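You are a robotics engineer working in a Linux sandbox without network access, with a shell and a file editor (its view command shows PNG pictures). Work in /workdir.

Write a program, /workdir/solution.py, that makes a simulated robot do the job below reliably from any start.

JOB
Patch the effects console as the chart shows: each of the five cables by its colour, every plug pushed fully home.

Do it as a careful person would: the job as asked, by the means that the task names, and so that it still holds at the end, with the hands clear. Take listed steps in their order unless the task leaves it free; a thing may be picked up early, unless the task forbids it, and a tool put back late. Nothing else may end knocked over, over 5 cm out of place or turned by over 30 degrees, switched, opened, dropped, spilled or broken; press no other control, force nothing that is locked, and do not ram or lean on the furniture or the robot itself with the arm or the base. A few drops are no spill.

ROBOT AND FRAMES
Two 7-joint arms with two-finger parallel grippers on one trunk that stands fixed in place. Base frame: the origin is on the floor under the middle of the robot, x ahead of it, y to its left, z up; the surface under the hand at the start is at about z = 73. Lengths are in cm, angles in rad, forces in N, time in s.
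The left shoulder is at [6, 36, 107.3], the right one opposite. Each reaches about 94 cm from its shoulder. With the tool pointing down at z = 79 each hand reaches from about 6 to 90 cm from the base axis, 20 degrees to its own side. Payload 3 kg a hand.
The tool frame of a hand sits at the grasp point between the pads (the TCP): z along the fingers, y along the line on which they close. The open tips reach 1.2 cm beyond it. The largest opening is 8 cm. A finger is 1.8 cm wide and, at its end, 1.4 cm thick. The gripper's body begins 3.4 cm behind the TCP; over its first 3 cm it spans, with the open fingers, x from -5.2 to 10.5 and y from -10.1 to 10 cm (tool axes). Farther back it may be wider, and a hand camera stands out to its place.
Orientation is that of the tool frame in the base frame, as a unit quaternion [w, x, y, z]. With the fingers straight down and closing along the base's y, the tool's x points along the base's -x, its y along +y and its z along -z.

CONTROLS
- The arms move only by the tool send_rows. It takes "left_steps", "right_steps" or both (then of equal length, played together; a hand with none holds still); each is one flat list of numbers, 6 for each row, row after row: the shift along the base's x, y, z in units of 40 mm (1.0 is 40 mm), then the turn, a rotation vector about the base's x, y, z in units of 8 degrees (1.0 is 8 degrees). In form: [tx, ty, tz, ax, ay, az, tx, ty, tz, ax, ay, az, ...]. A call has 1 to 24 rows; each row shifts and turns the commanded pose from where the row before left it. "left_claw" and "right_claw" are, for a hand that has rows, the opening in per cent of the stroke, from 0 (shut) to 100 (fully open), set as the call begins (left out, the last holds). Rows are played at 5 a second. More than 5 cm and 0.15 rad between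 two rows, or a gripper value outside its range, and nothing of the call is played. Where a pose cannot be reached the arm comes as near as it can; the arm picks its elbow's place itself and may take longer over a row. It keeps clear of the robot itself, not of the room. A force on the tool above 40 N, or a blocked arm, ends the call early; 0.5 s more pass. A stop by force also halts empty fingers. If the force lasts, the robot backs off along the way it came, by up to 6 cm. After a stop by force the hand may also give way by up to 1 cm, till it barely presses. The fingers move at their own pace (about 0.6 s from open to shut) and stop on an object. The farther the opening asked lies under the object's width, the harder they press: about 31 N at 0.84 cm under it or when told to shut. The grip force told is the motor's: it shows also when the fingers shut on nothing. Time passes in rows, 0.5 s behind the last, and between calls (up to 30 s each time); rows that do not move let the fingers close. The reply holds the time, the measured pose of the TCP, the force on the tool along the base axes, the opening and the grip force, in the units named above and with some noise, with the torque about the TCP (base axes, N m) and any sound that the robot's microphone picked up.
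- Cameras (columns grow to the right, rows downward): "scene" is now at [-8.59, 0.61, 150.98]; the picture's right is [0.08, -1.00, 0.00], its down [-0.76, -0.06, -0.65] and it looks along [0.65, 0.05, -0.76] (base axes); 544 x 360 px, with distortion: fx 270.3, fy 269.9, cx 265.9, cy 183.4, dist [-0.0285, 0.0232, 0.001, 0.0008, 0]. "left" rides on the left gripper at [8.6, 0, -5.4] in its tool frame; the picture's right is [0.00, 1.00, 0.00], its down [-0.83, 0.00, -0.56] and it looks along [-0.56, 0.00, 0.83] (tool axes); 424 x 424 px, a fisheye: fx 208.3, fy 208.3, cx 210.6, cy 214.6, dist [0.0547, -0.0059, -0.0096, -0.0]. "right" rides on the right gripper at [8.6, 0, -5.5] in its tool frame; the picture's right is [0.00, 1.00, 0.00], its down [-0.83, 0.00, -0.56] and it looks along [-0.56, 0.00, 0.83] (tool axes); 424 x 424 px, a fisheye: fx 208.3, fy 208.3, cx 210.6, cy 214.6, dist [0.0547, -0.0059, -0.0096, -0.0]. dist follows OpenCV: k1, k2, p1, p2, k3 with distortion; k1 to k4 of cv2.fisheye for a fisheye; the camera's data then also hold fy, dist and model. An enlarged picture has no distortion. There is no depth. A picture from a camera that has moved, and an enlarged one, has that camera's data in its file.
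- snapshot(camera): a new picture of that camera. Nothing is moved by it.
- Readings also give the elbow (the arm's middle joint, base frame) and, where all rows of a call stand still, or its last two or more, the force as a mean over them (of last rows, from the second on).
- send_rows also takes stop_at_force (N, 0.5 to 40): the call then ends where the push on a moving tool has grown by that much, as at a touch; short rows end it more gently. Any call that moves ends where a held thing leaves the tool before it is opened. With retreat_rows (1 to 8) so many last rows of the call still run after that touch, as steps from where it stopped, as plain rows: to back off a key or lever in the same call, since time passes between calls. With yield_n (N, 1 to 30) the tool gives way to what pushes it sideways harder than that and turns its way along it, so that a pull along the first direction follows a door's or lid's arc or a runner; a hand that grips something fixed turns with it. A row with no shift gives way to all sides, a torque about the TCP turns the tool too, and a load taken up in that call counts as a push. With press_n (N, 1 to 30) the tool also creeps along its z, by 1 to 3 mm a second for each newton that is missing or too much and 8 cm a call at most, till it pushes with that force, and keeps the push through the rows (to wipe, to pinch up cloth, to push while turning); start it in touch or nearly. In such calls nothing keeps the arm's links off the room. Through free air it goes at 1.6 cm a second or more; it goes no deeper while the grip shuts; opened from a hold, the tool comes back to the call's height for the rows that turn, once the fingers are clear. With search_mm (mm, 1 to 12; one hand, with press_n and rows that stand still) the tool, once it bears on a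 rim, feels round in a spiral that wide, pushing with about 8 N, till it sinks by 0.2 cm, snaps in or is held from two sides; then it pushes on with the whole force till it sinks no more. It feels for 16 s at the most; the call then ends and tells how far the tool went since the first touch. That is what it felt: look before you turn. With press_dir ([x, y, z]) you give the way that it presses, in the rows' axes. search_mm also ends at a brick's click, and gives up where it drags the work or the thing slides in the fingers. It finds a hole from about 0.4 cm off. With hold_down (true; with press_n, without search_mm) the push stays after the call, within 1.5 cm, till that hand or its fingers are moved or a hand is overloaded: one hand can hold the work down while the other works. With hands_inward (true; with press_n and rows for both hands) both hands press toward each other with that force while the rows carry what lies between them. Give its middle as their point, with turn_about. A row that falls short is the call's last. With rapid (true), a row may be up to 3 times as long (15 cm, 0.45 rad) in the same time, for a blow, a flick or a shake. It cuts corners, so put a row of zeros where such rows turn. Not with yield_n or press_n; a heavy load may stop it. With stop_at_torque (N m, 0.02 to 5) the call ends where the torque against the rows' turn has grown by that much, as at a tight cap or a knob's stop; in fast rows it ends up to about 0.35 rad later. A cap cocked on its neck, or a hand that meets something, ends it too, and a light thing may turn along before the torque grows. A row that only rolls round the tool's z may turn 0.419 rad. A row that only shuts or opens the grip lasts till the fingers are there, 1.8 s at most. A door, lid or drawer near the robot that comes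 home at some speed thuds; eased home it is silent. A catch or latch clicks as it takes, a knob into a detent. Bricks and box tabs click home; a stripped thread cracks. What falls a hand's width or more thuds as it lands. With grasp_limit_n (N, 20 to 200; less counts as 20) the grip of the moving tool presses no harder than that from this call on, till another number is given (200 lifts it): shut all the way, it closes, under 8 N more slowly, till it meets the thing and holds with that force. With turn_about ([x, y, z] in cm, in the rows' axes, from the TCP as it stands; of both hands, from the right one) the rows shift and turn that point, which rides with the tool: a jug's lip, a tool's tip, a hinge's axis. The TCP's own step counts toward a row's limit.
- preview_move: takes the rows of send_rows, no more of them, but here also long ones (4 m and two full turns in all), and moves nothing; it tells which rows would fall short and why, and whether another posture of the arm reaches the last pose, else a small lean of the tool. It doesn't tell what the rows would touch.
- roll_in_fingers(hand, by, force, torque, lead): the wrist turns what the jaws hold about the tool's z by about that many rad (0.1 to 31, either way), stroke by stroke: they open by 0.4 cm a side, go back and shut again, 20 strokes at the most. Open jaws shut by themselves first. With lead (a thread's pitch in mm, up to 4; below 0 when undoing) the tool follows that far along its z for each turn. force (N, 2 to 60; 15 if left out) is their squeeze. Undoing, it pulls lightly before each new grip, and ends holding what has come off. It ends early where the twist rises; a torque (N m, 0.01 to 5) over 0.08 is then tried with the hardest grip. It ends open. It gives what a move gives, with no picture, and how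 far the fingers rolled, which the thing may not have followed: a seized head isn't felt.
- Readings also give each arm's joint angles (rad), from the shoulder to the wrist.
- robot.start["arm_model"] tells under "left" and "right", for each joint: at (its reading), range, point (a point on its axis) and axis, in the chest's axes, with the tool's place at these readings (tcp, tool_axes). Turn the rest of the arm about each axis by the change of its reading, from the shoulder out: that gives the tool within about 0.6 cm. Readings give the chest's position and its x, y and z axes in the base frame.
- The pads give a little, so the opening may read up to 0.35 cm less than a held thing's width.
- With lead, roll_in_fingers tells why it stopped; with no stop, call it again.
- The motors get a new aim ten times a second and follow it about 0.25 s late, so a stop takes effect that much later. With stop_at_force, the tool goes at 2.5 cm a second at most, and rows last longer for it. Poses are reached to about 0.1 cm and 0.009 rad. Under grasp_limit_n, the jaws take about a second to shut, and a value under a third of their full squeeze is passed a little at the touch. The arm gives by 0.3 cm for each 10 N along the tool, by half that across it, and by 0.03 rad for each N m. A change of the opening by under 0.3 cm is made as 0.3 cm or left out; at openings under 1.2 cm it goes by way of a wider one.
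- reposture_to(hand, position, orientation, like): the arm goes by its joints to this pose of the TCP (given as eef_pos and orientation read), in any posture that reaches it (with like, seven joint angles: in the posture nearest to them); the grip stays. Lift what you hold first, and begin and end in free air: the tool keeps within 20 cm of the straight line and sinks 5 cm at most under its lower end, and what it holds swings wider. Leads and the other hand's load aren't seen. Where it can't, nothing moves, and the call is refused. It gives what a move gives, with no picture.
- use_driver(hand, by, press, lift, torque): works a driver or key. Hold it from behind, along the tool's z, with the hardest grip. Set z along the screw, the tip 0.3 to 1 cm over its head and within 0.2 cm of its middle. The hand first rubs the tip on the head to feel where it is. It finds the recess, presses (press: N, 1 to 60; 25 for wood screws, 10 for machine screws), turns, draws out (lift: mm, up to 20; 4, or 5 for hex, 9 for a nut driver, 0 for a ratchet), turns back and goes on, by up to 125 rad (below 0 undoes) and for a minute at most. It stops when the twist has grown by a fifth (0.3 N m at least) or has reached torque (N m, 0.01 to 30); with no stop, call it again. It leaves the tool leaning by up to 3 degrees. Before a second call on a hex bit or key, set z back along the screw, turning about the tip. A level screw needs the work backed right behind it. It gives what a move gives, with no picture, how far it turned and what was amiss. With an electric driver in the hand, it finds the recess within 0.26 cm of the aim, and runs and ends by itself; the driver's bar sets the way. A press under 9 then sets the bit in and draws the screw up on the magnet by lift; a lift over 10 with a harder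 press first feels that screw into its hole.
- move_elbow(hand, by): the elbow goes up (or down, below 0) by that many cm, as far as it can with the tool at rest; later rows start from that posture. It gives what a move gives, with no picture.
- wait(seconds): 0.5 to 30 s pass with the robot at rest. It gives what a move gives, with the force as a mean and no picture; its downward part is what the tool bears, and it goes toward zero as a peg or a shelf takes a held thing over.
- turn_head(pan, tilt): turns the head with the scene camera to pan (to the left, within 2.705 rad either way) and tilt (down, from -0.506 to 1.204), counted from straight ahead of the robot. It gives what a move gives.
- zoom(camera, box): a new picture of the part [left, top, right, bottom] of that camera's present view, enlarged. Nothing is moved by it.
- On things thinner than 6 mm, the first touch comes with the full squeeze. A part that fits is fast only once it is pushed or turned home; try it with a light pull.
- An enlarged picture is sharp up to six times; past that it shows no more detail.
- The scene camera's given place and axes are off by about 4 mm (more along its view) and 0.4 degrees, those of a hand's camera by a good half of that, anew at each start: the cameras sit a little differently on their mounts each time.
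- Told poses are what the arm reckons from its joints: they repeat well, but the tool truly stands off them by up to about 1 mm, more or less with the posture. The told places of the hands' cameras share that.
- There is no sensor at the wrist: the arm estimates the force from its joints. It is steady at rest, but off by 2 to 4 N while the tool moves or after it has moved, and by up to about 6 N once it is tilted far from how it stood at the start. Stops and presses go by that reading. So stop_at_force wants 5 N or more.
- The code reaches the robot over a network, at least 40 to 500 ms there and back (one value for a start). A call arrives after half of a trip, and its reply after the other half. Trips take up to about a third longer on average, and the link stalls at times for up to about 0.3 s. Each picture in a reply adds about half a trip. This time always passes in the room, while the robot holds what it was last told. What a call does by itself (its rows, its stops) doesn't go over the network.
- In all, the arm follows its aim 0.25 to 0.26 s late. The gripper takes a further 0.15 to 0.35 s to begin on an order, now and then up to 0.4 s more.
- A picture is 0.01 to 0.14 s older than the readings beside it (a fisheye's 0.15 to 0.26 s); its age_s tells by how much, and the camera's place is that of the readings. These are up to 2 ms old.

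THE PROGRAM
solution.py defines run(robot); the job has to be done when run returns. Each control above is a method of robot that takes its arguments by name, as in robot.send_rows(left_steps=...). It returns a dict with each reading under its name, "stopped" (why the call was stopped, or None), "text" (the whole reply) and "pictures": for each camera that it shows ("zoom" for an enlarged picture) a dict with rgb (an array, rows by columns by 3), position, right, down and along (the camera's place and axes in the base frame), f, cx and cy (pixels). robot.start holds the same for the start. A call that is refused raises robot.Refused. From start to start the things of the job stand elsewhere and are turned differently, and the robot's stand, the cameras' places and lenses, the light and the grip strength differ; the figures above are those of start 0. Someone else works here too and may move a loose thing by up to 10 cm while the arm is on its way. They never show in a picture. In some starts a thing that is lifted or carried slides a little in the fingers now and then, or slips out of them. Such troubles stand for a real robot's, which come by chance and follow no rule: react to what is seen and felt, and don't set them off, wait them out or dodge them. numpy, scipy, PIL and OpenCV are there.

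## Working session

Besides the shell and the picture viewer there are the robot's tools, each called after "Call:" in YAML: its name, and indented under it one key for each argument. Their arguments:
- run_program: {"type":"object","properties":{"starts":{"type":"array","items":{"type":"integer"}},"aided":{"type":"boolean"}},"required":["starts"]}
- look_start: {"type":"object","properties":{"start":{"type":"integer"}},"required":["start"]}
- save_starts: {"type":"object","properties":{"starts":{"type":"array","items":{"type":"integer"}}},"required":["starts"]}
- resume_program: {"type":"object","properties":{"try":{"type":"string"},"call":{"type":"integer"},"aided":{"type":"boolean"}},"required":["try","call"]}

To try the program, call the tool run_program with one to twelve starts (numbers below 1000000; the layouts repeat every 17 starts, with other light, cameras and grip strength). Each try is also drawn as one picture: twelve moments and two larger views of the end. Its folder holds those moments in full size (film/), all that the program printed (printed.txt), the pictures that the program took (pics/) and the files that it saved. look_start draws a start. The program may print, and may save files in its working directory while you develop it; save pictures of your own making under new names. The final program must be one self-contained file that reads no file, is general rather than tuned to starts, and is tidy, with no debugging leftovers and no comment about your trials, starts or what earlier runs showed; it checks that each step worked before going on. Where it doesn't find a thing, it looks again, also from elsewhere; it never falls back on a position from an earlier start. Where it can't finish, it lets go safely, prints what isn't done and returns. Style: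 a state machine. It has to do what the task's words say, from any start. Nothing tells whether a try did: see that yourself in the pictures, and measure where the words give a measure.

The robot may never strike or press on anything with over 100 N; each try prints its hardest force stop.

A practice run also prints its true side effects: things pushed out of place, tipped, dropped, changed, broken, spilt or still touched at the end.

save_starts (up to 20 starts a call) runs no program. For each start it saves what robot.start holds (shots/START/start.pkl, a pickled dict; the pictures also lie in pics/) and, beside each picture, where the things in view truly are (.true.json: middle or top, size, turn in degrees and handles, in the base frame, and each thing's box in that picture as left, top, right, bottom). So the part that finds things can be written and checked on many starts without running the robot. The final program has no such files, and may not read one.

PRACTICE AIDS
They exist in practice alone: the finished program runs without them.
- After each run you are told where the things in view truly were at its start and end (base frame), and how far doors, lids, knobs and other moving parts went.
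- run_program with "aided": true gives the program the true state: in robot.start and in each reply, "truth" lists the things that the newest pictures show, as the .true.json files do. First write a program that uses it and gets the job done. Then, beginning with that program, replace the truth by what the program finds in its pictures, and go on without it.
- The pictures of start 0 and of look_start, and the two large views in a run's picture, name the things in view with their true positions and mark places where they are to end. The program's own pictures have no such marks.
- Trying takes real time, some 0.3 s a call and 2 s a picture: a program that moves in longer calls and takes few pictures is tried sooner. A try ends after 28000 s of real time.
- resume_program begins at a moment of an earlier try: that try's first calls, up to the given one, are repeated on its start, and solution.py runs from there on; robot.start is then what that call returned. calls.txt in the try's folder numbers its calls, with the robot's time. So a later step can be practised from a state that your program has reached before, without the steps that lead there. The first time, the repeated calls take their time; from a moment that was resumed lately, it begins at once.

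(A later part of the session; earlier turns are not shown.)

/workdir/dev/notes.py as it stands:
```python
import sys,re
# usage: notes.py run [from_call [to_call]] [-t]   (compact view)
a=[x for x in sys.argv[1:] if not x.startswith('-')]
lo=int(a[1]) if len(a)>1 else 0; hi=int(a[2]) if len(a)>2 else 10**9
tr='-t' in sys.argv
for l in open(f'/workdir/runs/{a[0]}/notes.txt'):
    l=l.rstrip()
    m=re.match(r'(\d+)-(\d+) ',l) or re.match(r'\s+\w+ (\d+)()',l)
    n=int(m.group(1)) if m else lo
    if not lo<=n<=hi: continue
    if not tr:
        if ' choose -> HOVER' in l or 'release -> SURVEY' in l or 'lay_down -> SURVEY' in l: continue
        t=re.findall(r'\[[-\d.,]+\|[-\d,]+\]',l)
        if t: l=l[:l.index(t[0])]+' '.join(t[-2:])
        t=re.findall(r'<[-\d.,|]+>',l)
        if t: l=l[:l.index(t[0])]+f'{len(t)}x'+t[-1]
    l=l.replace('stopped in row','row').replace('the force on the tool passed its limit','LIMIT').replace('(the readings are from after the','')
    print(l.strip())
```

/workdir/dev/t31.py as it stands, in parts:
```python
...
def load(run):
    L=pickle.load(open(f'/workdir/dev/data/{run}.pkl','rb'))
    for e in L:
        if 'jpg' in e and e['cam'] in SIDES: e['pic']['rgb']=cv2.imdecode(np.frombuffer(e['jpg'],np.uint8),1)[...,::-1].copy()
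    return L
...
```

```bash
cd /workdir; ls runs | tail -30; ls dev; cat dev/brief.sh dev/ins.sh; cat dev/shim.py 2>/dev/null | head -120
```

```text
039_start115
039_start15
039_start5
040_start5
041_start5
042_start5
043_start107
043_start115
043_start13
043_start22
043_start30
043_start5
044_start107
044_start115
044_start13
044_start22
044_start30
044_start39
044_start47
044_start5
044_start56
044_start64
045_start107
045_start115
045_start13
045_start22
045_start30
045_start39
045_start5
045_start64
a.png
aimstat.py
all.py
b.png
braces.py
brief.sh
build.sh
con.py
data
depth.py
ed.py
exp10.py
exp11.py
exp12.py
exp13.py
exp14.py
exp15.py
exp7.py
exp8.py
exp9.py
geo.py
ins.sh
jumps.py
lib0.py
m.py
m0.png
m1.png
m2.png
mont.py
notes.py
old
pack.py
peaks.py
runlog.py
seats.py
shim.py
show.py
sol_009.py
t1.py
t10.py
t11.py
t12.py
t13.py
t14.py
t15.py
t16.py
t2.py
t20.py
t21.py
t22.py
t23.py
t24.py
t25.py
t26.py
t27.py
t28.py
t3.py
t30.py
t31.py
t32.py
t4.py
t5.py
t6.py
t7.py
t8.py
t9.py
top.py
var1.py
#!/bin/bash
# brief.sh RUN [from [to]]: only the notable lines
cd /workdir; python dev/notes.py "$@" | sed -e 's/con \[[^]]*\] [-0-9.]* seats//' | grep -vE "check_grip -> CARRY|^ *held [0-9]+ [a-z]+ .*hex|brace -> ENTER|carry -> BRACE|heard [0-9]+ snap|enter -> PUSH|grasp -> (LAY|CHECK)|lay_down -> REL|push -> REL|find_console -> READ|read_chart -> CAL" | sed -E 's/,0\.[0-9]+\)/)/g; s/ [0-9]+:-?0\.0[0-9]//g; s/ tilt 10//; s/ open 2.9//; s/ behind 1.3//; s/the force on the tool changed by as much as was asked.*\] \[/guard [/' | cut -c1-170
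#!/bin/bash
# ins.sh RUN: the insertions that did not snap at once, in short
cd /workdir; python - "$@" <<'PY'
import sys,re
L=open(f'runs/{sys.argv[1]}/notes.txt').read().split('\n'); full=len(sys.argv)>2
def short(l):
    T=re.findall(r'\[([-0-9.]+),([-0-9.]+),([-0-9.]+)\|([-0-9]+),([-0-9]+),([-0-9]+)\]',l)
    return ' '.join(f"{a}/{d}" if not full else f"[{a},{b},{c}|{d},{e},{f}]" for a,b,c,d,e,f in T)
last=''
for i,l in enumerate(L):
    if 'hover -> GRASP' in l: last=l.split('GRASP')[1][:34]
    m=re.match(r'(\d+-\d+) t\d+ (enter|push|press_home|get_behind) -> (\w+)',l)
    if m and m[2] in('push','press_home'):
        snap=any('snap' in x for x in L[i-2:i])
        if not snap or m[2]=='press_home':
            if m[2]=='push':
                e=[x for x in L[i-4:i] if 'enter ->' in x]
                print(last,'\n   enter',short(e[-1]) if e else '')
            print('  ',m[1],m[2],'SNAP' if snap else '',short(l))
PY


# ======================= development logging only =======================
import pickle as _pk, traceback as _tb
_LOG=[]; _N=[0]; _OUT=open('notes.txt','w')
def _say(*a): print(*a,file=_OUT,flush=True)
_call=Link.call
def _logged(self,control,**a):
    r=_call(self,control,**a); _N[0]+=1
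    if r.get('truth') is not None and r.get('pictures'): self.truth=r['truth']
    for k,p in (r.get('pictures') or {}).items():
        _LOG.append(dict(n=_N[0],state=_ST[0],cam=a.get('camera'),kind=k,pic={x:y for x,y in p.items() if x!='rgb'},truth=r.get('truth'),st={x:y for x,y in self.readings.items() if x not in('pictures','truth','text','arm_model')}))
    if r.get('stopped'): _say('      stop',_N[0],r['stopped'][:110],r['left_contact_force'],r['right_contact_force'])
    if r.get('heard'): _say('      heard',_N[0],r['heard'])
    return r
Link.call=_logged
_ST=['']
def _f(x): return np.round(np.asarray(x,float),2).tolist()
_nudge=Hand.nudge; _TR=[]; _J=[None]
def _n(self,shift):
    try: _nudge(self,shift)
    finally:
      j=_J[0]
      if self is not j.hand: _TR.append(f"<{self.pose.position[2]:.2f}|{self.force[0]:.0f},{self.force[2]:.0f}>")
Hand.nudge=_n
_play=Insertion.play
def _p(self,rows):
    _play(self,rows); ax=np.array([self.inward,self.right,UP]); e=ax@(self.hand.pose.position-self.home.position); f=ax@self.force
    _TR.append(f"[{e[0]:.2f},{e[1]:.2f},{e[2]:.2f}|{-f[0]:.0f},{f[1]:.0f},{f[2]:.0f}]"+'*'*(len(rows)>1))
Insertion.play=_p
_fh=fit_held_plug
def fit_held_plug(camera,centre,heading,wood):
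    p=_fh(camera,centre,heading,wood); j=_J[0]
    s='None' if p is None else f"{p.colour} {_f(np.array([unit(heading),unit(heading+np.pi/2),UP])@(p.centre-centre))} pitch {p.pitch/DEGREE:.1f} yaw {(p.heading-heading)/DEGREE:.1f}"
    if _ST[0]!='line_up':
        if p is None or abs(p.pitch)>4*DEGREE or p.colour!=j.task.plug.colour: _say('      held',_N[0],s)
        return p
    q,sc=find_socket(camera,j.target,j.task.socket,.5)
    _say('      held',_N[0],s,'| hex',_f([(q-j.target.socket(j.task.socket))@j.target.right,(q-j.target.socket(j.task.socket))[2],sc]))
    return p
_ms=measure_seat; _CAM=[None]
def measure_seat(camera,console,index):
    g=_ms(camera,console,index); _CAM[0]=camera
    if g is None: _say('      noseat',_N[0],index,_f(measure_seat.last),_f(find_socket(camera,console,index,0.3)[1]))
    return g
def _wrap(name):
    fn=getattr(Patching,name)
    def g(self):
        _ST[0]=name; _J[0]=self; n0=_N[0]; _TR.clear(); info=''; r=None; u0=self.untangling
        try:
            r=fn(self); return r
        finally:
            t=self.table
            if name in('survey','search') and t is not None:
                info=f"con {_f(self.console.origin[:2])} {self.console.heading/DEGREE:.1f} seats "+' '.join(f"{k}:{v:.2f}" for k,v in sorted(self.seats.items()))+' | '+' '.join(f"{c[0]}({t.u(p):.0f},{t.d(p):.0f},{wrap(p.heading-t.console.heading)/DEGREE:.0f},{p.score:.2f})" for c,P in t.plugs.items() for p in P)
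                _LOG.append(dict(n=_N[0],state='table',console=(self.console.origin,self.console.heading),shift=self.head_shift,seats=dict(self.seats),chart=self.chart,failures=list(self.failures),colour=self.colour))
            if name in('choose','hover') and r in(State.HOVER,State.GRASP):
                h=self.hold; info=f"{self.task.plug.colour} u{t.u(self.task.plug):.0f} -> {self.task.socket if self.task.socket is not None else _f(self.task.spot)} {h.hand.name} at {_f(self.console.local(h.pose.position))} head {wrap(h.pose.heading-self.console.heading)/DEGREE:.0f} tilt {h.pose.tilt/DEGREE:.0f} open {h.opening:.1f} behind {h.behind:.1f}"+(' DRAW' if h.draw_back else '')
            if name=='survey' and self.seats and t is not None:
                info+=' HEX '+' '.join(f"{k}{'*' if k in self.seats else ''}:{find_socket(_CAM[0],self.console,k,0.3)[1]:.2f}" for k in range(12)) if len(self.seats) in (5,10) else ''
            if name=='choose' and self.untangling>u0: info='UNTANGLE '+info
            if name=='grasp': info=f"width {self.hand.width}"
            if name=='calibrate': info=f"shift {_f(self.head_shift)}"
            if name=='read_chart': info=str(self.chart)
            if name=='carry' and self.target is not None: info=f"target {_f([*self.console.local(self.target.origin),self.target.origin[2]-77,(self.target.heading-self.console.heading)/DEGREE])} {fit_console.last[:2]}"
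            if name in('brace','push','press_home'): info=f"helper {_f(self.console.local(self.helper.pose.position))} {self.helper.reading('contact_force')}"
            _say(f"{n0+1}-{_N[0]} t{self.link.readings['time_s']:.0f} {name} -> {r.name if r else 'EXC'} {info}",*_TR)
    setattr(Patching,name,g)
for _s in State:
    if _s is not State.DONE: _wrap(_s.name.lower())
def run(robot):
    j=Patching(robot)
    try: j.run()
    except Exception: _say(_tb.format_exc()); print(_tb.format_exc()[-600:])
    finally:
        _pk.dump(_LOG,open('log.pkl','wb')); print('picks',j.picks,'mishaps',j.mishaps,'failures',len(j.failures),'snapped',len(j.snapped),'t',j.link.readings['time_s'])
```

```bash
cd /workdir; sed -n '/^2[0-9][0-9]-/,$p' runs/045_start107/notes.txt | cut -c1-900 | head -50
```

```text
204-208 t394 survey -> CHOOSE con [76.05, 4.18] -2.4 seats 0:-0.08 6:0.01 9:0.07 | r(-10,10,-30,0.86) o(29,-1,-6,0.78) o(35,0,-7,0.74) g(22,12,-0,0.80) g(31,12,-9,0.78) w(-35,-3,-8,0.81) w(-30,-2,-8,0.85)
209-208 t394 choose -> HOVER red u-10 -> 3 left at [-10.11, 9.83] head -30 tilt 10 open 2.9 behind 1.3
209-210 t400 hover -> GRASP red u-10 -> 3 left at [-10.19, 10.25] head -31 tilt 10 open 2.9 behind 1.3
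211-214 t409 grasp -> CHECK_GRIP width 1.26
215-215 t409 check_grip -> CARRY 
216-218 t412 carry -> BRACE target [-0.03, 0.18, -0.0, 0.4] (np.int64(8), 8)
219-228 t432 brace -> LINE_UP helper [11.91, -2.26] [-2.8, -4.9, 27.8] <81.97|3,0> <81.76|3,-1> <81.64|2,1> <81.64|1,5> <81.64|-4,24> <81.64|-3,28>
      held 230 red [-0.11, -0.01, 0.1] pitch 0.4 yaw 0.0 | hex [-0.07, 0.12, 0.49]
229-230 t435 line_up -> ENTER 
231-237 t445 enter -> PUSH  [-2.76,0.01,0.12|1,0,-1] [-2.51,-0.09,0.05|0,1,-2] [-2.24,0.00,0.02|1,1,-1] [-2.03,-0.00,0.02|2,0,-3] [-1.69,0.03,0.03|1,0,-1]
      stop 254 stopped in row 2 (right hand): the force on the tool passed its limit at 70 N (the readings are from after the [18.0, -1.5, -0.2] [2.2, -0.6, -3.3]
238-256 t474 push -> BACK_OFF helper [11.79, -3.53] [2.7, 0.0, 0.3] [-1.57,0.02,0.01|4,-1,1] [-1.47,0.04,-0.08|8,-1,2] [-1.42,0.03,-0.08|9,-0,0] [-1.27,0.02,-0.09|8,-1,-0] [-1.19,-0.00,-0.11|10,1,0] [-1.19,0.01,-0.11|16,-2,3] [-0.81,-0.01,-0.05|5,1,-3]* [-0.81,-0.02,-0.06|10,-1,0] [-0.76,-0.01,-0.05|15,-1,2] [-0.67,-0.02,-0.03|14,2,1]* [-0.64,-0.01,-0.02|16,1,0] [-0.54,0.01,-0.04|17,-0,1]* [-0.47,-0.01,-0.02|17,-1,0]* [-0.28,-0.00,-0.03|13,0,-1]* [-0.28,-0.00,-0.03|17,-1,1] [-0.11,-0.01,-0.02|16,0,1]* [0.77,-0.03,0.24|-19,2,-2]* [0.77,-0.03,0.24|-1,-1,6] [0.77,-0.03,0.24|-3,-1,3]
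257-269 t491 back_off -> LAY_DOWN  [0.76,-0.03,0.25|-14,-0,-2] [0.75,-0.03,0.25|-24,1,-3] [0.43,0.06,0.26|-26,2,-3] [-0.17,0.31,0.28|-14,4,1] [-0.18,0.31,0.28|-27,3,-3] [-0.82,0.55,0.27|-17,4,2] [-0.83,0.54,0.27|-28,5,-2] [-1.53,0.78,0.28|-16,3,2] [-1.53,0.78,0.28|-26,4,-1] [-1.84,0.83,0.30|-29,2,-2] [-2.54,1.14,0.29|-17,4,4] [-2.55,1.13,0.29|-29,14,1] [-3.14,0.70,0.27|-20,15,3]
      stop 272 stopped in row 1 (left hand): the force on the tool changed by as much as was asked; the commanded pose now li [-9.7, 2.8, 5.0] [2.0, 1.4, -0.7]
270-272 t498 lay_down -> EXC 
      stop 273 stopped in row 2 (left hand): the force on the tool changed by as much as was asked; the commanded pose now li [-2.2, 2.1, -1.6] [1.4, -1.7, -2.2]
273-273 t500 recover -> EXC 
      stop 274 stopped in row 1 (left hand): the force on the tool changed by as much as was asked; the commanded pose now li [-2.1, 0.4, -1.2] [2.7, 0.6, -0.8]
274-274 t501 recover -> EXC 
      stop 275 stopped in row 3 (left hand): the force on the tool changed by as much as was asked; the commanded pose now li [-0.5, 0.7, 1.0] [1.7, 1.2, -0.2]
275-275 t502 recover -> RELEASE 
276-278 t513 release -> SURVEY 
279-283 t518 survey -> SEARCH con [76.0, 5.05] 14.8 seats 0:-0.05 3:0.37 6:0.01 9:0.10 | o(29,8,-23,0.75) o(34,11,-24,0.75) g(18,18,-18,0.81) g(27,20,-26,0.78)
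284-295 t542 search -> CHOOSE con [76.0, 5.05] 14.8 seats 0:-0.05 3:0.37 6:0.01 9:0.10 | o(29,8,-23,0.75) o(34,11,-24,0.75) g(18,18,-18,0.81) g(27,20,-26,0.78)
296-295 t542 choose -> GET_BEHIND 
296-303 t557 get_behind -> BRACE 
304-313 t575 brace -> PRESS_HOME helper [11.89, -2.32] [-3.7, -3.0, 26.9] <81.97|3,-1> <81.81|3,-1> <81.66|2,1> <81.66|2,4> <81.64|-3,20> <81.64|-4,27>
314-314 t576 press_home -> PUSH helper [11.89, -2.32] [-3.9, -3.1, 27.0]
      heard 324 snap
315-326 t594 push -> RELEASE helper [11.89, -2.32] [-3.8, -3.2, 26.8] [-0.81,0.02,0.01|2,-1,0] [-0.69,-0.02,-0.06|3,-0,1] [-0.67,-0.01,-0.05|6,-1,0] [-0.66,-0.01,-0.05|8,-0,1] [-0.64,0.01,-0.06|13,-0,1] [-0.63,0.01,-0.04|15,-1,1] [-0.62,0.02,-0.04|17,-0,2] [-0.43,-0.04,-0.04|14,-0,1]* [-0.41,-0.03,-0.05|16,-0,1] [-0.21,-0.06,0.01|13,-1,-1]* [-0.22,-0.12,0.02|6,1,-1] [-0.24,-0.12,0.03|2,1,-1]
327-331 t611 release -> SURVEY 
332-336 t616 survey -> SEARCH con [75.99, 5.04] 14.8 seats 0:-0.05 3:-0.02 6:0.01 9:0.10 | o(29,8,-23,0.75) o(34,11,-23,0.75) g(19,18,-18,0.81) g(27,20,-26,0.77)
337-348 t638 search -> CHOOSE con [75.99, 5.04] 14.8 seats 0:-0.05 3:-0.02 6:0.01 9:0.10 | o(29,8,-23,0.75) o(34,11,-23,0.75) g(19,18,-18,0.81) g(27,20,-26,0.77)
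349-348 t638 choose -> HOVER green u19 -> 5 right at [18.5, 18.07] head -18 tilt 10 open 2.9 behind 1.3
349-350 t643 hover -> GRASP green u19 -> 5 right at [18.48, 18.17] head -17 tilt 10 open 2.9 behind 1.3
351-354 t652 grasp -> CHECK_GRIP width 1.26
355-355 t652 check_grip -> CARRY 
356-358 t663 carry -> BRACE target [-0.06, -0.22, -0.52, 0.3] (np.int64(10), 10)
359-367 t680 brace -> LINE_UP helper [-23.61, -2.41] [-7.5, 3.2, 32.6] <81.98|0,3> <81.85|-1,5> <81.85|-2,9> <81.85|-6,29> <81.85|-7,33>
      held 369 green [-0.23, -0.13, -0.42] pitch 0.4 yaw 0.0 | hex [0.01, 0.04, 0.63]
368-369 t684 line_up -> ENTER 
370-376 t694 enter -> PUSH  [-2.74,0.02,0.03|1,-0,1] [-2.44,0.01,0.10|1,-1,-1] [-2.21,-0.01,0.02|0,-1,1] [-1.95,-0.02,0.05|-0,0,-1] [-1.77,-0.02,0.04|2,-1,-0]
      heard 390 snap
377-391 t716 push -> RELEASE helper [-23.61, -2.41] [-7.6, 3.1, 32.9] [-1.63,-0.04,0.05|7,0,2] [-1.45,-0.05,0.01|8,1,2] [-1.43,-0.06,0.02|9,-1,0] [-1.43,-0.06,0.03|14,2,2] [-1.11,-0.06,0.05|10,0,-1] [-1.11,-0.06,0.05|14,3,2] [-1.04,-0.05,0.04|16,-0,1] [-0.81,-0.05,0.05|10,0,-0]* [-0.80,-0.04,0.06|14,1,1] [-0.64,-0.02,0.06|15,1,-1] [-0.44,-0.05,0.07|15,1,1]* [-0.23,-0.03,0.10|11,-2,-1]* [-0.23,-0.03,0.10|16,1,0] [0.06,-0.04,0.10|14,-1,0]* [0.06,-0.04,0.10|0,-3,-4]
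392-396 t732 release -> SURVEY 
397-400 t737 survey -> SEARCH con [75.98, 5.04] 14.8 seats 0:-0.08 3:-0.02 5:-0.05 6:0.01 9:0.10 | o(29,8,-29,0.73) o(34,11,-26,0.77) g(24,21,-80,0.85) HEX 0*:0.19 1:0.70 2:0.66 3*:0.18 4:0.91 5*:0.26 6*:0.20 7:0.76 8:0.73 9*:0.24 10:0.88 11:0.90
401-411 t760 search -> CHOOSE con [75.98, 5.04] 14.8 seats 0:-0.08 3:-0.02 5:-0.05 6:0.01 9:0.10 | o(29,8,-29,0.73) o(34,11,-26,0.77) g(24,21,-80,0.85)
412-411 t760 choose -> HOVER green u24 -> 8 right at [23.92, 20.72] head -80 tilt 10 open 2.9 behind 1.3
412-413 t764 hover -> GRASP green u24 -> 8 right at [24.37, 20.95] head -80 tilt 10 open 2.9 behind 0.9
414-417 t773 grasp -> CHECK_GRIP width 1.26
```

```bash
cd /workdir; awk '/^4[5-9][0-9]-/{f=1} f' runs/045_start64/notes.txt | cut -c1-900 | head -40; ls runs/045_start107 runs/045_start107/film
```

```text
450-449 t820 recover -> RELEASE 
450-452 t829 release -> SURVEY 
453-456 t832 survey -> CHOOSE con [72.11, 3.82] -2.7 seats 0:0.07 3:0.01 5:0.04 6:0.01 8:0.07 9:0.07 | o(35,12,-2,0.84) o(42,12,-8,0.83) w(-37,11,7,0.85) w(-30,10,3,0.84)
457-456 t832 choose -> HOVER white u-30 -> 4 left at [-29.8, 10.41] head 3 tilt 10 open 2.9 behind 1.3
457-458 t836 hover -> GRASP white u-30 -> 4 left at [-29.47, 10.67] head 3 tilt 10 open 2.9 behind 0.9
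459-462 t845 grasp -> CHECK_GRIP width 1.25
463-463 t845 check_grip -> CARRY 
464-466 t856 carry -> BRACE target [0.1, 0.31, 0.01, -0.0] (np.int64(7), 7)
467-476 t874 brace -> LINE_UP helper [16.11, -2.0] [-10.4, -3.7, 27.6] <81.96|-1,-2> <81.81|-1,-2> <81.62|-2,-1> <81.62|-2,2> <81.62|-8,23> <81.62|-11,28>
      held 478 white [-0.33, -0.22, 0.02] pitch 0.0 yaw -0.5 | hex [-0.06, -0.0, 0.45]
477-478 t877 line_up -> ENTER 
479-485 t886 enter -> PUSH  [-2.75,0.07,0.03|-1,0,-0] [-2.50,-0.00,0.09|-1,1,-0] [-2.30,-0.00,0.02|-1,1,-1] [-1.99,-0.01,0.07|-0,1,-2] [-1.79,-0.01,0.04|2,-0,-0]
      stop 497 stopped in row 1 (left hand): the force on the tool passed its limit at 43 N (the readings are from after the  [-6.0, -11.5, -14.4] [-0.5, -1.5, -5.3]
486-500 t906 push -> BACK_OFF helper [15.1, -2.17] [-1.0, -1.3, -5.3] [-1.60,-0.01,0.01|4,-1,0] [-1.41,-0.01,0.03|6,1,0] [-1.20,0.02,0.01|6,-0,0] [-1.10,0.01,0.02|12,-1,1] [-1.07,0.02,0.02|13,-1,1] [-1.02,0.02,0.02|16,1,2] [-0.84,0.02,0.02|14,1,-0]* [-0.80,0.03,0.02|16,-0,1] [-0.57,0.05,0.05|15,1,2]* [-0.38,0.03,0.04|12,-0,-2]* [-0.38,0.03,0.04|16,-1,-0] [0.15,-1.33,-0.11|6,12,-15]* [0.18,-1.36,-0.18|9,5,-7] [0.18,-1.36,-0.18|1,5,-6] [0.18,-1.36,-0.18|3,1,-2]
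501-512 t920 back_off -> LAY_DOWN  [0.17,-1.36,-0.18|-8,2,-5] [0.15,-1.36,-0.19|-15,2,-3] [0.14,-1.36,-0.19|-25,2,-3] [-0.05,-1.34,-0.21|-28,1,-2] [-0.94,-1.05,-0.22|-14,3,2] [-0.94,-1.05,-0.22|-23,3,-2] [-1.07,-1.02,-0.23|-29,3,-2] [-1.46,-1.00,-0.26|-27,2,-0] [-1.75,-0.98,-0.29|-27,3,-0] [-2.06,-0.93,-0.31|-29,1,-1] [-2.51,-0.84,-0.32|-25,-0,-0] [-3.50,-0.40,-0.34|-10,1,3]
      stop 515 stopped in row 1 (left hand): the force on the tool changed by as much as was asked; the commanded pose now li [-4.6, 0.5, 3.3] [-0.8, 0.8, -0.9]
513-515 t926 lay_down -> EXC 
      stop 516 stopped in row 2 (left hand): the force on the tool changed by as much as was asked; the commanded pose now li [-0.5, -1.9, 1.2] [-0.6, 1.2, -1.1]
516-516 t928 recover -> EXC 
      stop 517 stopped in row 2 (left hand): the force on the tool changed by as much as was asked; the commanded pose now li [0.9, -1.7, -0.6] [-0.9, 0.4, -1.1]
517-517 t929 recover -> EXC 
      stop 518 stopped in row 3 (left hand): the force on the tool changed by as much as was asked; the commanded pose now li [0.6, 0.1, 2.4] [-0.6, 0.1, -1.4]
518-518 t930 recover -> RELEASE 
519-521 t941 release -> SURVEY 
522-526 t946 survey -> CHOOSE con [72.74, 5.46] 11.3 seats 0:0.04 3:-0.02 4:0.49 5:0.07 6:0.04 8:0.07 9:0.07 | o(33,21,-15,0.83) o(40,23,-22,0.83) w(-28,8,56,0.87)
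527-526 t946 choose -> GET_BEHIND 
527-534 t961 get_behind -> BRACE 
535-545 t978 brace -> PRESS_HOME helper [16.03, -2.03] [-7.0, -6.3, 25.6] <81.94|1,-3> <81.75|1,-3> <81.63|1,-2> <81.63|1,1> <81.63|-0,4> <81.63|-5,21> <81.63|-7,26>
546-546 t980 press_home -> PUSH helper [16.03, -2.04] [-7.0, -5.8, 25.8]
      heard 560 snap
547-562 t1004 push -> RELEASE helper [16.03, -2.06] [-3.6, -5.5, 25.0] [-1.13,-0.01,0.07|5,-0,1] [-1.01,0.00,0.06|8,-0,1] [-0.88,0.02,0.04|8,0,1] [-0.81,0.04,0.08|8,-1,-0] [-0.69,-0.03,0.08|7,0,1] [-0.65,-0.01,0.09|12,-0,0] [-0.61,-0.01,0.07|15,-1,1] [-0.57,-0.02,0.03|17,-2,0]* [-0.56,-0.02,0.03|18,0,-1]* [-0.55,0.02,0.02|21,0,1]* [-0.54,0.03,0.04|21,-1,1]* [-0.50,0.02,0.05|24,-2,1]* [-0.21,-0.03,0.04|19,-1,-1]* [-0.16,-0.04,0.03|23,-1,0]* [-0.21,-0.10,0.10|7,2,-3] [-0.26,-0.06,0.13|3,1,-3]
563-567 t1021 release -> SURVEY 
568-572 t1025 survey -> CHOOSE con [72.75, 5.47] 11.3 seats 0:0.01 3:-0.02 4:0.04 5:0.07 6:0.04 8:0.07 9:0.07 | o(33,21,-15,0.83) o(40,23,-22,0.83) w(-28,8,55,0.86)
573-572 t1025 choose -> HOVER white u-28 -> 1 left at [-27.56, 8.34] head 31 tilt 10 open 3.8 behind 1.3
573-574 t1030 hover -> GRASP white u-28 -> 1 left at [-27.22, 8.62] head 32 tilt 10 open 3.8 behind 1.3
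575-578 t1039 grasp -> CHECK_GRIP width 1.25
579-579 t1039 check_grip -> CARRY 
580-582 t1044 carry -> BRACE target [0.13, 0.19, -0.13, -0.07] (np.int64(5), 5)
583-593 t1064 brace -> LINE_UP helper [4.07, -2.2] [-5.1, -7.3, 25.1] <82.01|2,-3> <81.81|2,-3> <81.61|1,-3> <81.60|1,-0> <81.60|0,2> <81.61|-5,20> <81.61|-5,25>
      held 595 white [-0.46, -0.25, 0.05] pitch 0.0 yaw -0.5 | hex [-0.1, 0.11, 0.3]
runs/045_start107:
calls.txt
film
film.png
log.pkl
notes.txt
pics
printed.txt
solution.py

runs/045_start107/film:
00_0s.png
01_34s.png
02_82s.png
03_132s.png
04_187s.png
05_264s.png
06_368s.png
07_513s.png
08_709s.png
09_830s.png
10_969s.png
11_1128s.png
```

View /workdir/runs/045_start107/film.png

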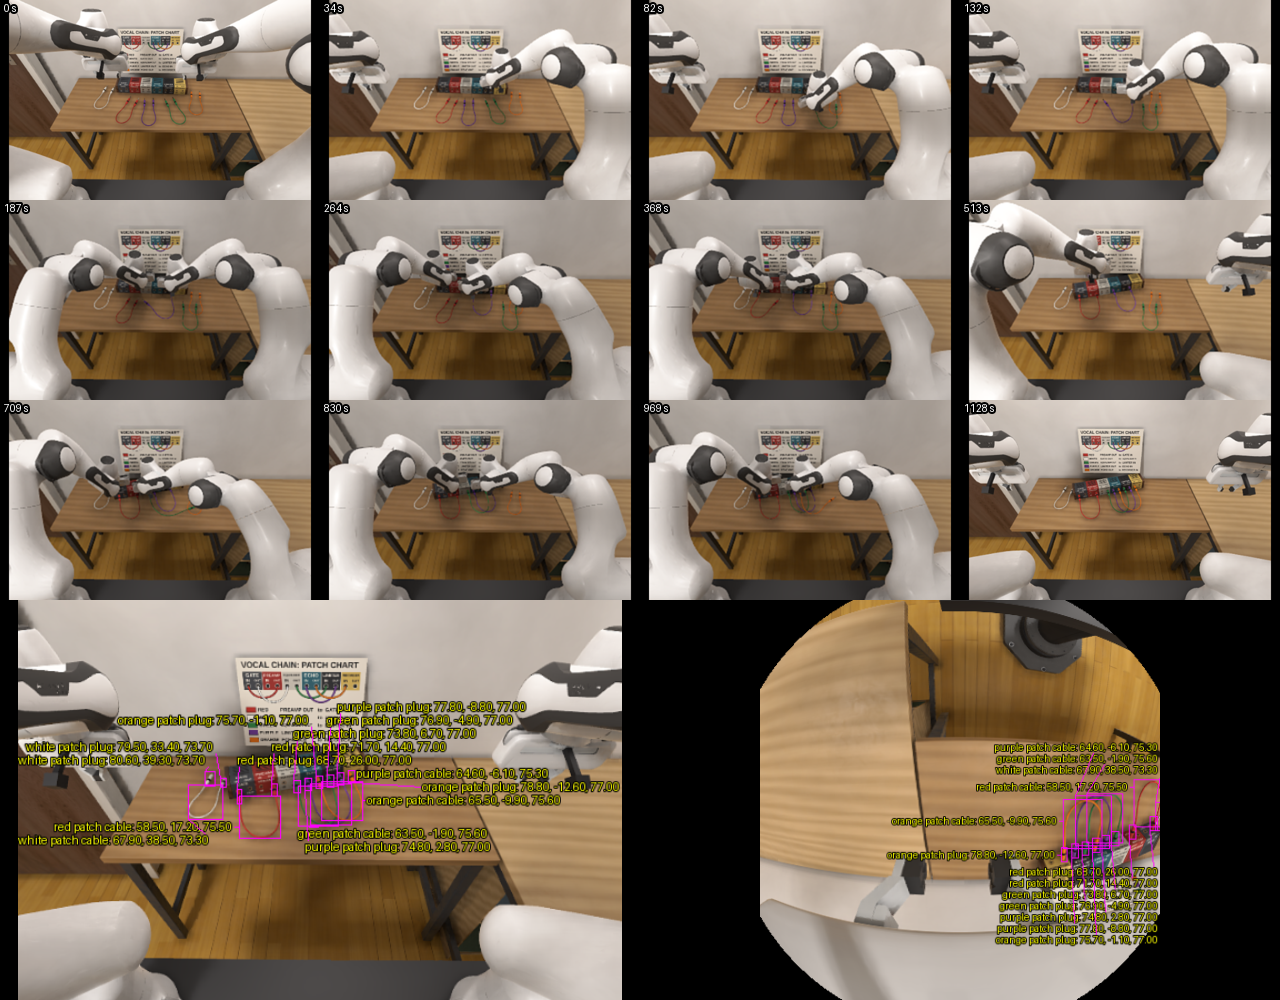

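```bash
cd /workdir; cat runs/045_start107/printed.txt | cut -c1-400; python - <<'E'
import json,glob
f=sorted(glob.glob('shots/5/pics/*scene*.true.json')) or sorted(glob.glob('shots/*5*/*/*.true.json'))
print(f[:2])
print(json.dumps(json.load(open(f[0])))[:2500])
E
```

```text
LAY_DOWN: stopped in row 1 (left hand): the force on the tool changed by as much as was asked; the commanded pose now lies on the row's line, as far along as the tool got
RECOVER: stopped in row 2 (left hand): the force on the tool changed by as much as was asked; the commanded pose now lies on the row's line, as far along as the tool got
RECOVER: stopped in row 1 (left hand): the force on the tool changed by as much as was asked; the commanded pose now lies on the row's line, as far along as the tool got
Not done: the white plug is not home in socket 2.
Not done: the white plug is not home in socket 5.
picks 12 mishaps 3 failures 3 snapped 8 t 1128.0
['shots/5/pics/000_scene.true.json']
{"time_s": 0.0, "things": [{"name": "red patch cable", "centre": [56.2, 21.1, 73.3], "corners": [[49.6, 20.6, 73.2], [63.2, 15.7, 73.7], [65.0, 21.4, 73.7], [51.1, 25.4, 73.2]], "top_z": 73.7, "box": [222, 185, 250, 214]}, {"name": "red patch plug", "centre": [68.9, 20.1, 73.7], "size": [1.4, 1.4, 8.2], "yaw": -108.0, "tilt": 90, "foot_top_z": [73.0, 74.4], "box": [237, 174, 246, 186]}, {"name": "red patch plug", "centre": [67.1, 14.4, 73.7], "size": [1.4, 1.4, 8.2], "yaw": -108.0, "tilt": 90, "foot_top_z": [73.0, 74.4], "box": [248, 178, 258, 190]}, {"name": "white patch cable", "centre": [67.9, 38.5, 73.3], "corners": [[61.3, 37.1, 73.2], [75.5, 34.1, 73.7], [76.5, 40.0, 73.7], [62.2, 42.0, 73.2]], "top_z": 73.7, "box": [191, 167, 217, 191]}, {"name": "white patch plug", "centre": [80.6, 39.3, 73.7], "size": [1.4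, 1.4, 8.2], "yaw": -100.0, "tilt": 90, "foot_top_z": [73.0, 74.4], "box": [204, 157, 213, 168]}, {"name": "white patch plug", "centre": [79.5, 33.4, 73.7], "size": [1.4, 1.4, 8.2], "yaw": -100.0, "tilt": 90, "foot_top_z": [73.0, 74.4], "box": [215, 158, 223, 169]}, {"name": "green patch cable", "centre": [55.8, -12.6, 73.3], "corners": [[49.1, -12.0, 73.2], [50.6, -16.8, 73.2], [64.6, -13.0, 73.7], [62.8, -7.3, 73.7]], "top_z": 73.7, "box": [300, 192, 326, 222]}, {"name": "green patch plug", "centre": [66.7, -6.0, 73.7], "size": [1.4, 1.4, 8.2], "yaw": -73.0, "tilt": 90, "foot_top_z": [73.0, 74.4], "box": [295, 181, 302, 194]}, {"name": "green patch plug", "centre": [68.5, -11.8, 73.7], "size": [1.4, 1.4, 8.2], "yaw": -73.0, "tilt": 90, "foot_top_z": [73.0, 74.4], "box": [307, 179, 314, 192]}, {"name": "purple patch cable", "centre": [54.7, 5.5, 73.3], "corners": [[48.4, 7.8, 73.2], [48.6, 2.8, 73.2], [63.0, 2.7, 73.7], [62.9, 8.8, 73.7]], "top_z": 73.7, "box": [259, 191, 281, 221]}, {"name": "purple patch plug", "centre": [67.0, 8.9, 73.7], "size": [1.4, 1.4, 8.2], "yaw": -88.0, "tilt": 90, "foot_top_z": [73.0, 74.4], "box": [263, 178, 267, 192]}, {"name": "purple patch plug", "centre": [67.1, 2.9, 73.7], "size": [1.4, 1.4, 8.2], "yaw": -88.0, "tilt": 90, "foot_top_z": [73.0, 74.4], "box": [277, 179, 280, 192]}, {"name": "orange patch cable", "centre": [63.3, -25.8, 73.3], "corners": [[56.8, -27.3, 73.2], [71.0, -30.0, 73.7], [71.9, -24.0, 73.7], [57.6, -22.3, 73.2]], "top_z": 73.7, "box": [332, 182, 353, 209]}, {"name": "orange patch plug", "centre": [76.0, -24.6, 73.7], "size": [1.4, 1.4, 8.2], "yaw": -99.0, "tilt": 90, "foot_top_z": [73.0, 7
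```

```bash
cd /workdir; for n in 7 8 9 10 11 12 13 14 15; do echo "--- exp$n $(wc -l < dev/exp$n.py)"; done; cat dev/exp15.py; echo; cat dev/exp14.py; python - <<'E'
import pickle,glob,numpy as np
seen={}
for f in sorted(glob.glob('/workdir/dev/data/*.pkl')):
    s=int(f.split('start')[-1][:-4]); 
    L=pickle.load(open(f,'rb')); T=[e for e in L if e['state']=='table']
    if T: seen.setdefault(s%17,[]).append((s,np.round(T[0]['console'][0][:2],1).tolist(),round(np.degrees(T[0]['console'][1]),1)))
for k in sorted(seen): print(k, sorted(set((a,tuple(b),c) for a,b,c in seen[k]))[:3])
E
```

```text
--- exp7 127
--- exp8 14
--- exp9 16
--- exp10 15
--- exp11 21
--- exp12 13
--- exp13 8
--- exp14 26
--- exp15 34

def run(robot):
    job=Patching(robot); link=job.link; hand=job.hands[1]; rng=np.random.default_rng()
    job.find_console(); job.calibrate(); job.look_at_console(); con=job.console
    count=Counter(); tilt=18*DEGREE; first=True; offset=rng.integers(len(VARIANTS))
    for block in range(BLOCKS):
        name,us,roll,force=VARIANTS[(block+offset)%len(VARIANTS)]; u=rng.choice(us); roll*=DEGREE
        p=Pose(con.point(u,-2.3,CONSOLE_TOP+fingertip_drop(tilt)+1.2*abs(roll)),con.heading,tilt)
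        if first: hand.move(p.shifted(12*UP-7*con.inward),p.shifted(2*UP-3*con.inward),opening=0); first=False
        hand.move(p.shifted(1.0*UP),step=3)
        hand.send([np.r_[-0.3*UP,0.5*roll*con.inward]]*2)
        stops=[]; 
        def go(rows):
            s=hand.send(rows)
            if s: stops.append((s[:80],hand.force))
            return s
        Z=np.zeros(6); depth=force/33+0.45
        s=go([np.r_[-0.09*UP,0,0,0]]*6+[Z]*3)
        steps=(depth-0.54)/3
        s=s or go(([np.r_[-steps*UP,0,0,0]]+[Z]*6)*3)
        for k in range(3):
            rows=[]
            for j in range(2):
                w=rng.normal(size=3)*[0.06,0.03,0.08]; w[2]=abs(w[2]); rows+=[np.r_[w,0,0,0]]+[Z]*5+[np.r_[-w,0,0,0]]+[Z]*5
            s=s or go(rows)
        load=hand.force[2]; count[name]+=1
        if not s: count[name+'load']=round(load)
        hand.send([np.r_[0.4*UP,0,0,0]]*5)
        if s and 'at 40 N' not in s:
            hand.move(hand.pose.shifted(2*UP)); hand.go_to_rest(); job.console=None; job.look_at_console(); new=job.console; first=True
            print('KICK',name,u,block,stops,np.round(new.origin-con.origin,1),round((new.heading-con.heading)/DEGREE,1))
            if apart(new.origin,con.origin)>1: break
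        elif s: count[name+'stop']+=1
    print(dict(count))


def run(robot):
    import time
    job=Patching(robot); link=job.link; hand=job.hands[1]; rng=np.random.default_rng(SEED)
    def where():
        hand.move(hand.pose.shifted(2*UP)); hand.go_to_rest(); job.console=None; job.look_at_console(); return job.console
    job.find_console(); job.calibrate(); con=where(); count=Counter(); first=True
    for block in range(BLOCKS):
        name,yaw,tilt,d,opening=VARIANTS[block%len(VARIANTS)]; u=US[(block//len(VARIANTS))%len(US)]
        tilt*=DEGREE
        def pose(): return Pose(con.point(u+rng.normal()*0.05,d+rng.normal()*0.05,CONSOLE_TOP+fingertip_drop(tilt)),con.heading+(yaw+rng.normal()*0.4)*DEGREE,tilt)
        p=pose()
        if not hand.reaches(p): print('out of reach',block); break
        if first: hand.move(p.shifted(12*UP-7*con.inward),p.shifted(2*UP-3*con.inward),opening=0); first=False
        try: hand.move(p.shifted(1.0*UP),step=1.5,opening=opening)
        except Hindered as e: print(e); break
        for k in range(8):
            p=pose(); rows=hand.rows_through([p.shifted(0.3*UP)],1.0)[:-1]
            down=[np.r_[-0.15*UP,0,0,0]]*7
            rows=rows+down+[np.zeros(6)]*4+[-r for r in down[:5]]+[np.r_[0.6*UP,0,0,0],np.zeros(6)]
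            s=hand.send(rows); count[name]+=1
            if s:
                new=where(); print(name,u,block,k,s[:90],'moved',np.round(new.origin-con.origin,1),round((new.heading-con.heading)/DEGREE,1)); con=new
                first=True; break
        if not first: hand.move(hand.pose.at(CONSOLE_TOP+2.5),step=1.5)
    print(count,where(),link.readings['time_s'])
0 [(0, (69.1, 2.7), np.float64(2.1)), (0, (69.2, 2.7), np.float64(2.0)), (102, (69.1, 2.7), np.float64(1.7))]
1 [(1, (66.3, 8.0), np.float64(2.3)), (103, (66.2, 7.8), np.float64(2.0))]
2 [(2, (66.2, -11.6), np.float64(1.5))]
3 [(3, (75.6, -14.4), np.float64(-2.9)), (3, (75.6, -14.4), np.float64(-2.8))]
4 [(4, (72.6, 2.4), np.float64(1.1)), (106, (72.8, 2.4), np.float64(1.1))]
5 [(5, (75.5, 4.3), np.float64(-2.1)), (22, (75.6, 4.3), np.float64(-1.8)), (39, (75.9, 4.2), np.float64(-2.0))]
6 [(6, (73.2, -5.3), np.float64(-5.1)), (40, (73.1, -5.2), np.float64(-5.5)), (108, (73.4, -5.4), np.float64(-5.6))]
7 [(109, (74.4, -3.1), np.float64(-1.8))]
8 [(8, (75.1, 1.5), np.float64(-0.6))]
9 [(43, (70.1, -3.1), np.float64(4.3)), (111, (70.0, -3.3), np.float64(4.5))]
10 [(10, (72.4, 6.9), np.float64(2.1)), (10, (72.4, 7.0), np.float64(2.1)), (27, (72.7, 7.1), np.float64(2.4))]
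11 [(113, (71.6, 2.0), np.float64(0.9))]
12 [(12, (67.2, 13.8), np.float64(2.4)), (114, (66.8, 13.7), np.float64(2.2))]
13 [(13, (71.5, 4.0), np.float64(-2.6)), (30, (72.0, 3.9), np.float64(-2.7)), (64, (72.1, 3.8), np.float64(-2.6))]
14 [(14, (73.6, -2.4), np.float64(3.8)), (14, (73.7, -2.4), np.float64(3.8))]
15 [(15, (77.8, 11.8), np.float64(2.4)), (117, (77.6, 11.8), np.float64(2.0))]
16 [(16, (65.6, -7.1), np.float64(2.9)), (50, (65.4, -6.9), np.float64(1.8))]
```

```bash
cd /workdir; python - <<'E'
import glob,re
for f in sorted(glob.glob('runs/0[2-4]*/notes.txt')):
    L=open(f).read().split('\n')
    for i,l in enumerate(L):
        if ' back_off -> ' in l:
            T=re.findall(r'\[([-0-9.]+),([-0-9.]+),([-0-9.]+)\|([-0-9]+),([-0-9]+),([-0-9]+)\]',l)
            prev=[x for x in L[:i] if '-> BACK_OFF' in x][-1].split()[2]
            print(f.split('/')[1],l.split()[0],prev,l.split()[4],' '.join(f"{a}/{d}" for a,b,c,d,e,g in T)[:130])
E
```

```text
036_start102 651-652 enter ENTER -2.25/2
045_start107 257-269 push LAY_DOWN 0.76/-14 0.75/-24 0.43/-26 -0.17/-14 -0.18/-27 -0.82/-17 -0.83/-28 -1.53/-16 -1.53/-26 -1.84/-29 -2.54/-17 -2.55/-29 -3.14/-20
045_start30 295-296 enter LAY_DOWN -2.97/-0 -3.32/-2
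045_start64 501-512 push LAY_DOWN 0.17/-8 0.15/-15 0.14/-25 -0.05/-28 -0.94/-14 -0.94/-23 -1.07/-29 -1.46/-27 -1.75/-27 -2.06/-29 -2.51/-25 -3.50/-10
```

```bash
cd /workdir; for r in 045_start115 045_start13 045_start30 039_start107 039_start115 039_start5 036_start115; do echo $r $(grep -o 'con \[[^]]*\] [-0-9.]*' runs/$r/notes.txt | sed -n '1p;$p'); grep -E 'brace -> ' runs/$r/notes.txt | grep -o 'helper \[[^]]*\]' | tr '\n' ' ' | sed 's/helper//g'; echo; done; python - <<'E'
import json,glob
f='shots/5/pics/000_scene.true.json'
for t in json.load(open(f))['things']:
    if 'patch plug' not in t['name'] and 'patch cable' not in t['name']: print(t)
E
grep -h -i -E "chart" runs/*/printed.txt | head -5
```

```text
045_start115 con [71.53, 4.03] -2.3 con [75.54, 4.37] 3.2
 [-7.93, -2.55]  [-19.86, -2.75]  [0.01, -2.19]  [11.96, 1.35]  [12.08, -2.16]  [-23.56, -2.54]  [-11.9, -2.51]  [16.02, -2.01]  [4.13, -2.21]  [-16.02, -2.58]  [-3.93, -2.44] 
045_start13 con [71.5, 4.04] -2.6 con [75.25, 4.31] 2.2
 [-8.05, -2.27]  [-20.03, -2.27]  [0.02, -2.37]  [11.93, -2.31]  [12.04, -2.32]  [-23.49, -2.22]  [-11.98, -2.19]  [15.97, -2.31]  [3.95, -2.35]  [-16.03, -2.23]  [-3.88, -2.25] 
045_start30 con [71.97, 3.94] -2.7 con [76.08, 4.47] 2.6
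 [-7.93, -2.28]  [-19.95, -2.22]  [-0.06, -2.59]  [11.92, -2.49]  [11.9, -2.59]  [-23.43, -2.07]  [-11.87, -2.25]  [15.8, -2.47]  [3.92, -2.5]  [-15.88, -2.18]  [-3.92, -2.14] 
039_start107 con [76.06, 4.16] -2.4 con [80.16, 3.21] 7.3
 [-8.02, -2.36]  [-20.04, -2.31]  [2.02, -2.31]  [12.04, -2.34]  [19.98, -3.81]  [20.05, -2.37]  [-12.01, -2.36]  [-15.98, -2.32]  [-4.03, -2.4]  [16.04, -2.3]  [13.94, -2.3] 
039_start115 con [71.52, 4.03] -2.3 con [75.58, 4.42] 3.2
 [-8.04, -2.3]  [-19.94, -2.3]  [0.04, -2.37]  [12.06, -3.16]  [11.95, -2.35]  [-23.54, -2.3]  [-12.0, -2.34]  [16.01, -2.36]  [3.97, -2.34]  [-15.95, -2.3]  [-3.97, -2.35] 
039_start5 con [75.48, 4.27] -2.1 con [79.88, 4.06] 5.8
 [-7.99, -2.31]  [-19.93, -2.33]  [1.94, -2.31]  [12.07, -2.44]  [12.0, -2.35]  [20.01, -2.33]  [20.11, -2.28]  [-12.05, -2.26]  [-16.04, -2.34]  [-4.0, -2.34]  [16.0, -2.37]  [11.97, -2.31] 
036_start115 con [71.51, 4.01] -2.3 con [75.0, 5.05] 8.9
 [-7.98, -2.31]  [-19.94, -2.29]  [-0.03, -2.3]  [11.98, -2.33]  [11.94, -2.39]  [-23.49, -2.22]  [-12.01, -2.34]  [15.95, -2.31]  [3.91, -2.32]  [11.95, -2.34]  [-15.99, -2.37]  [-3.96, -2.25] 
{'name': 'effects console', 'centre': [80.8, 4.1, 76.7], 'size': [51.2, 10.4, 7.4], 'yaw': -92.0, 'tilt': 0, 'foot_top_z': [73.0, 80.4], 'box': [223, 144, 333, 178]}
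```

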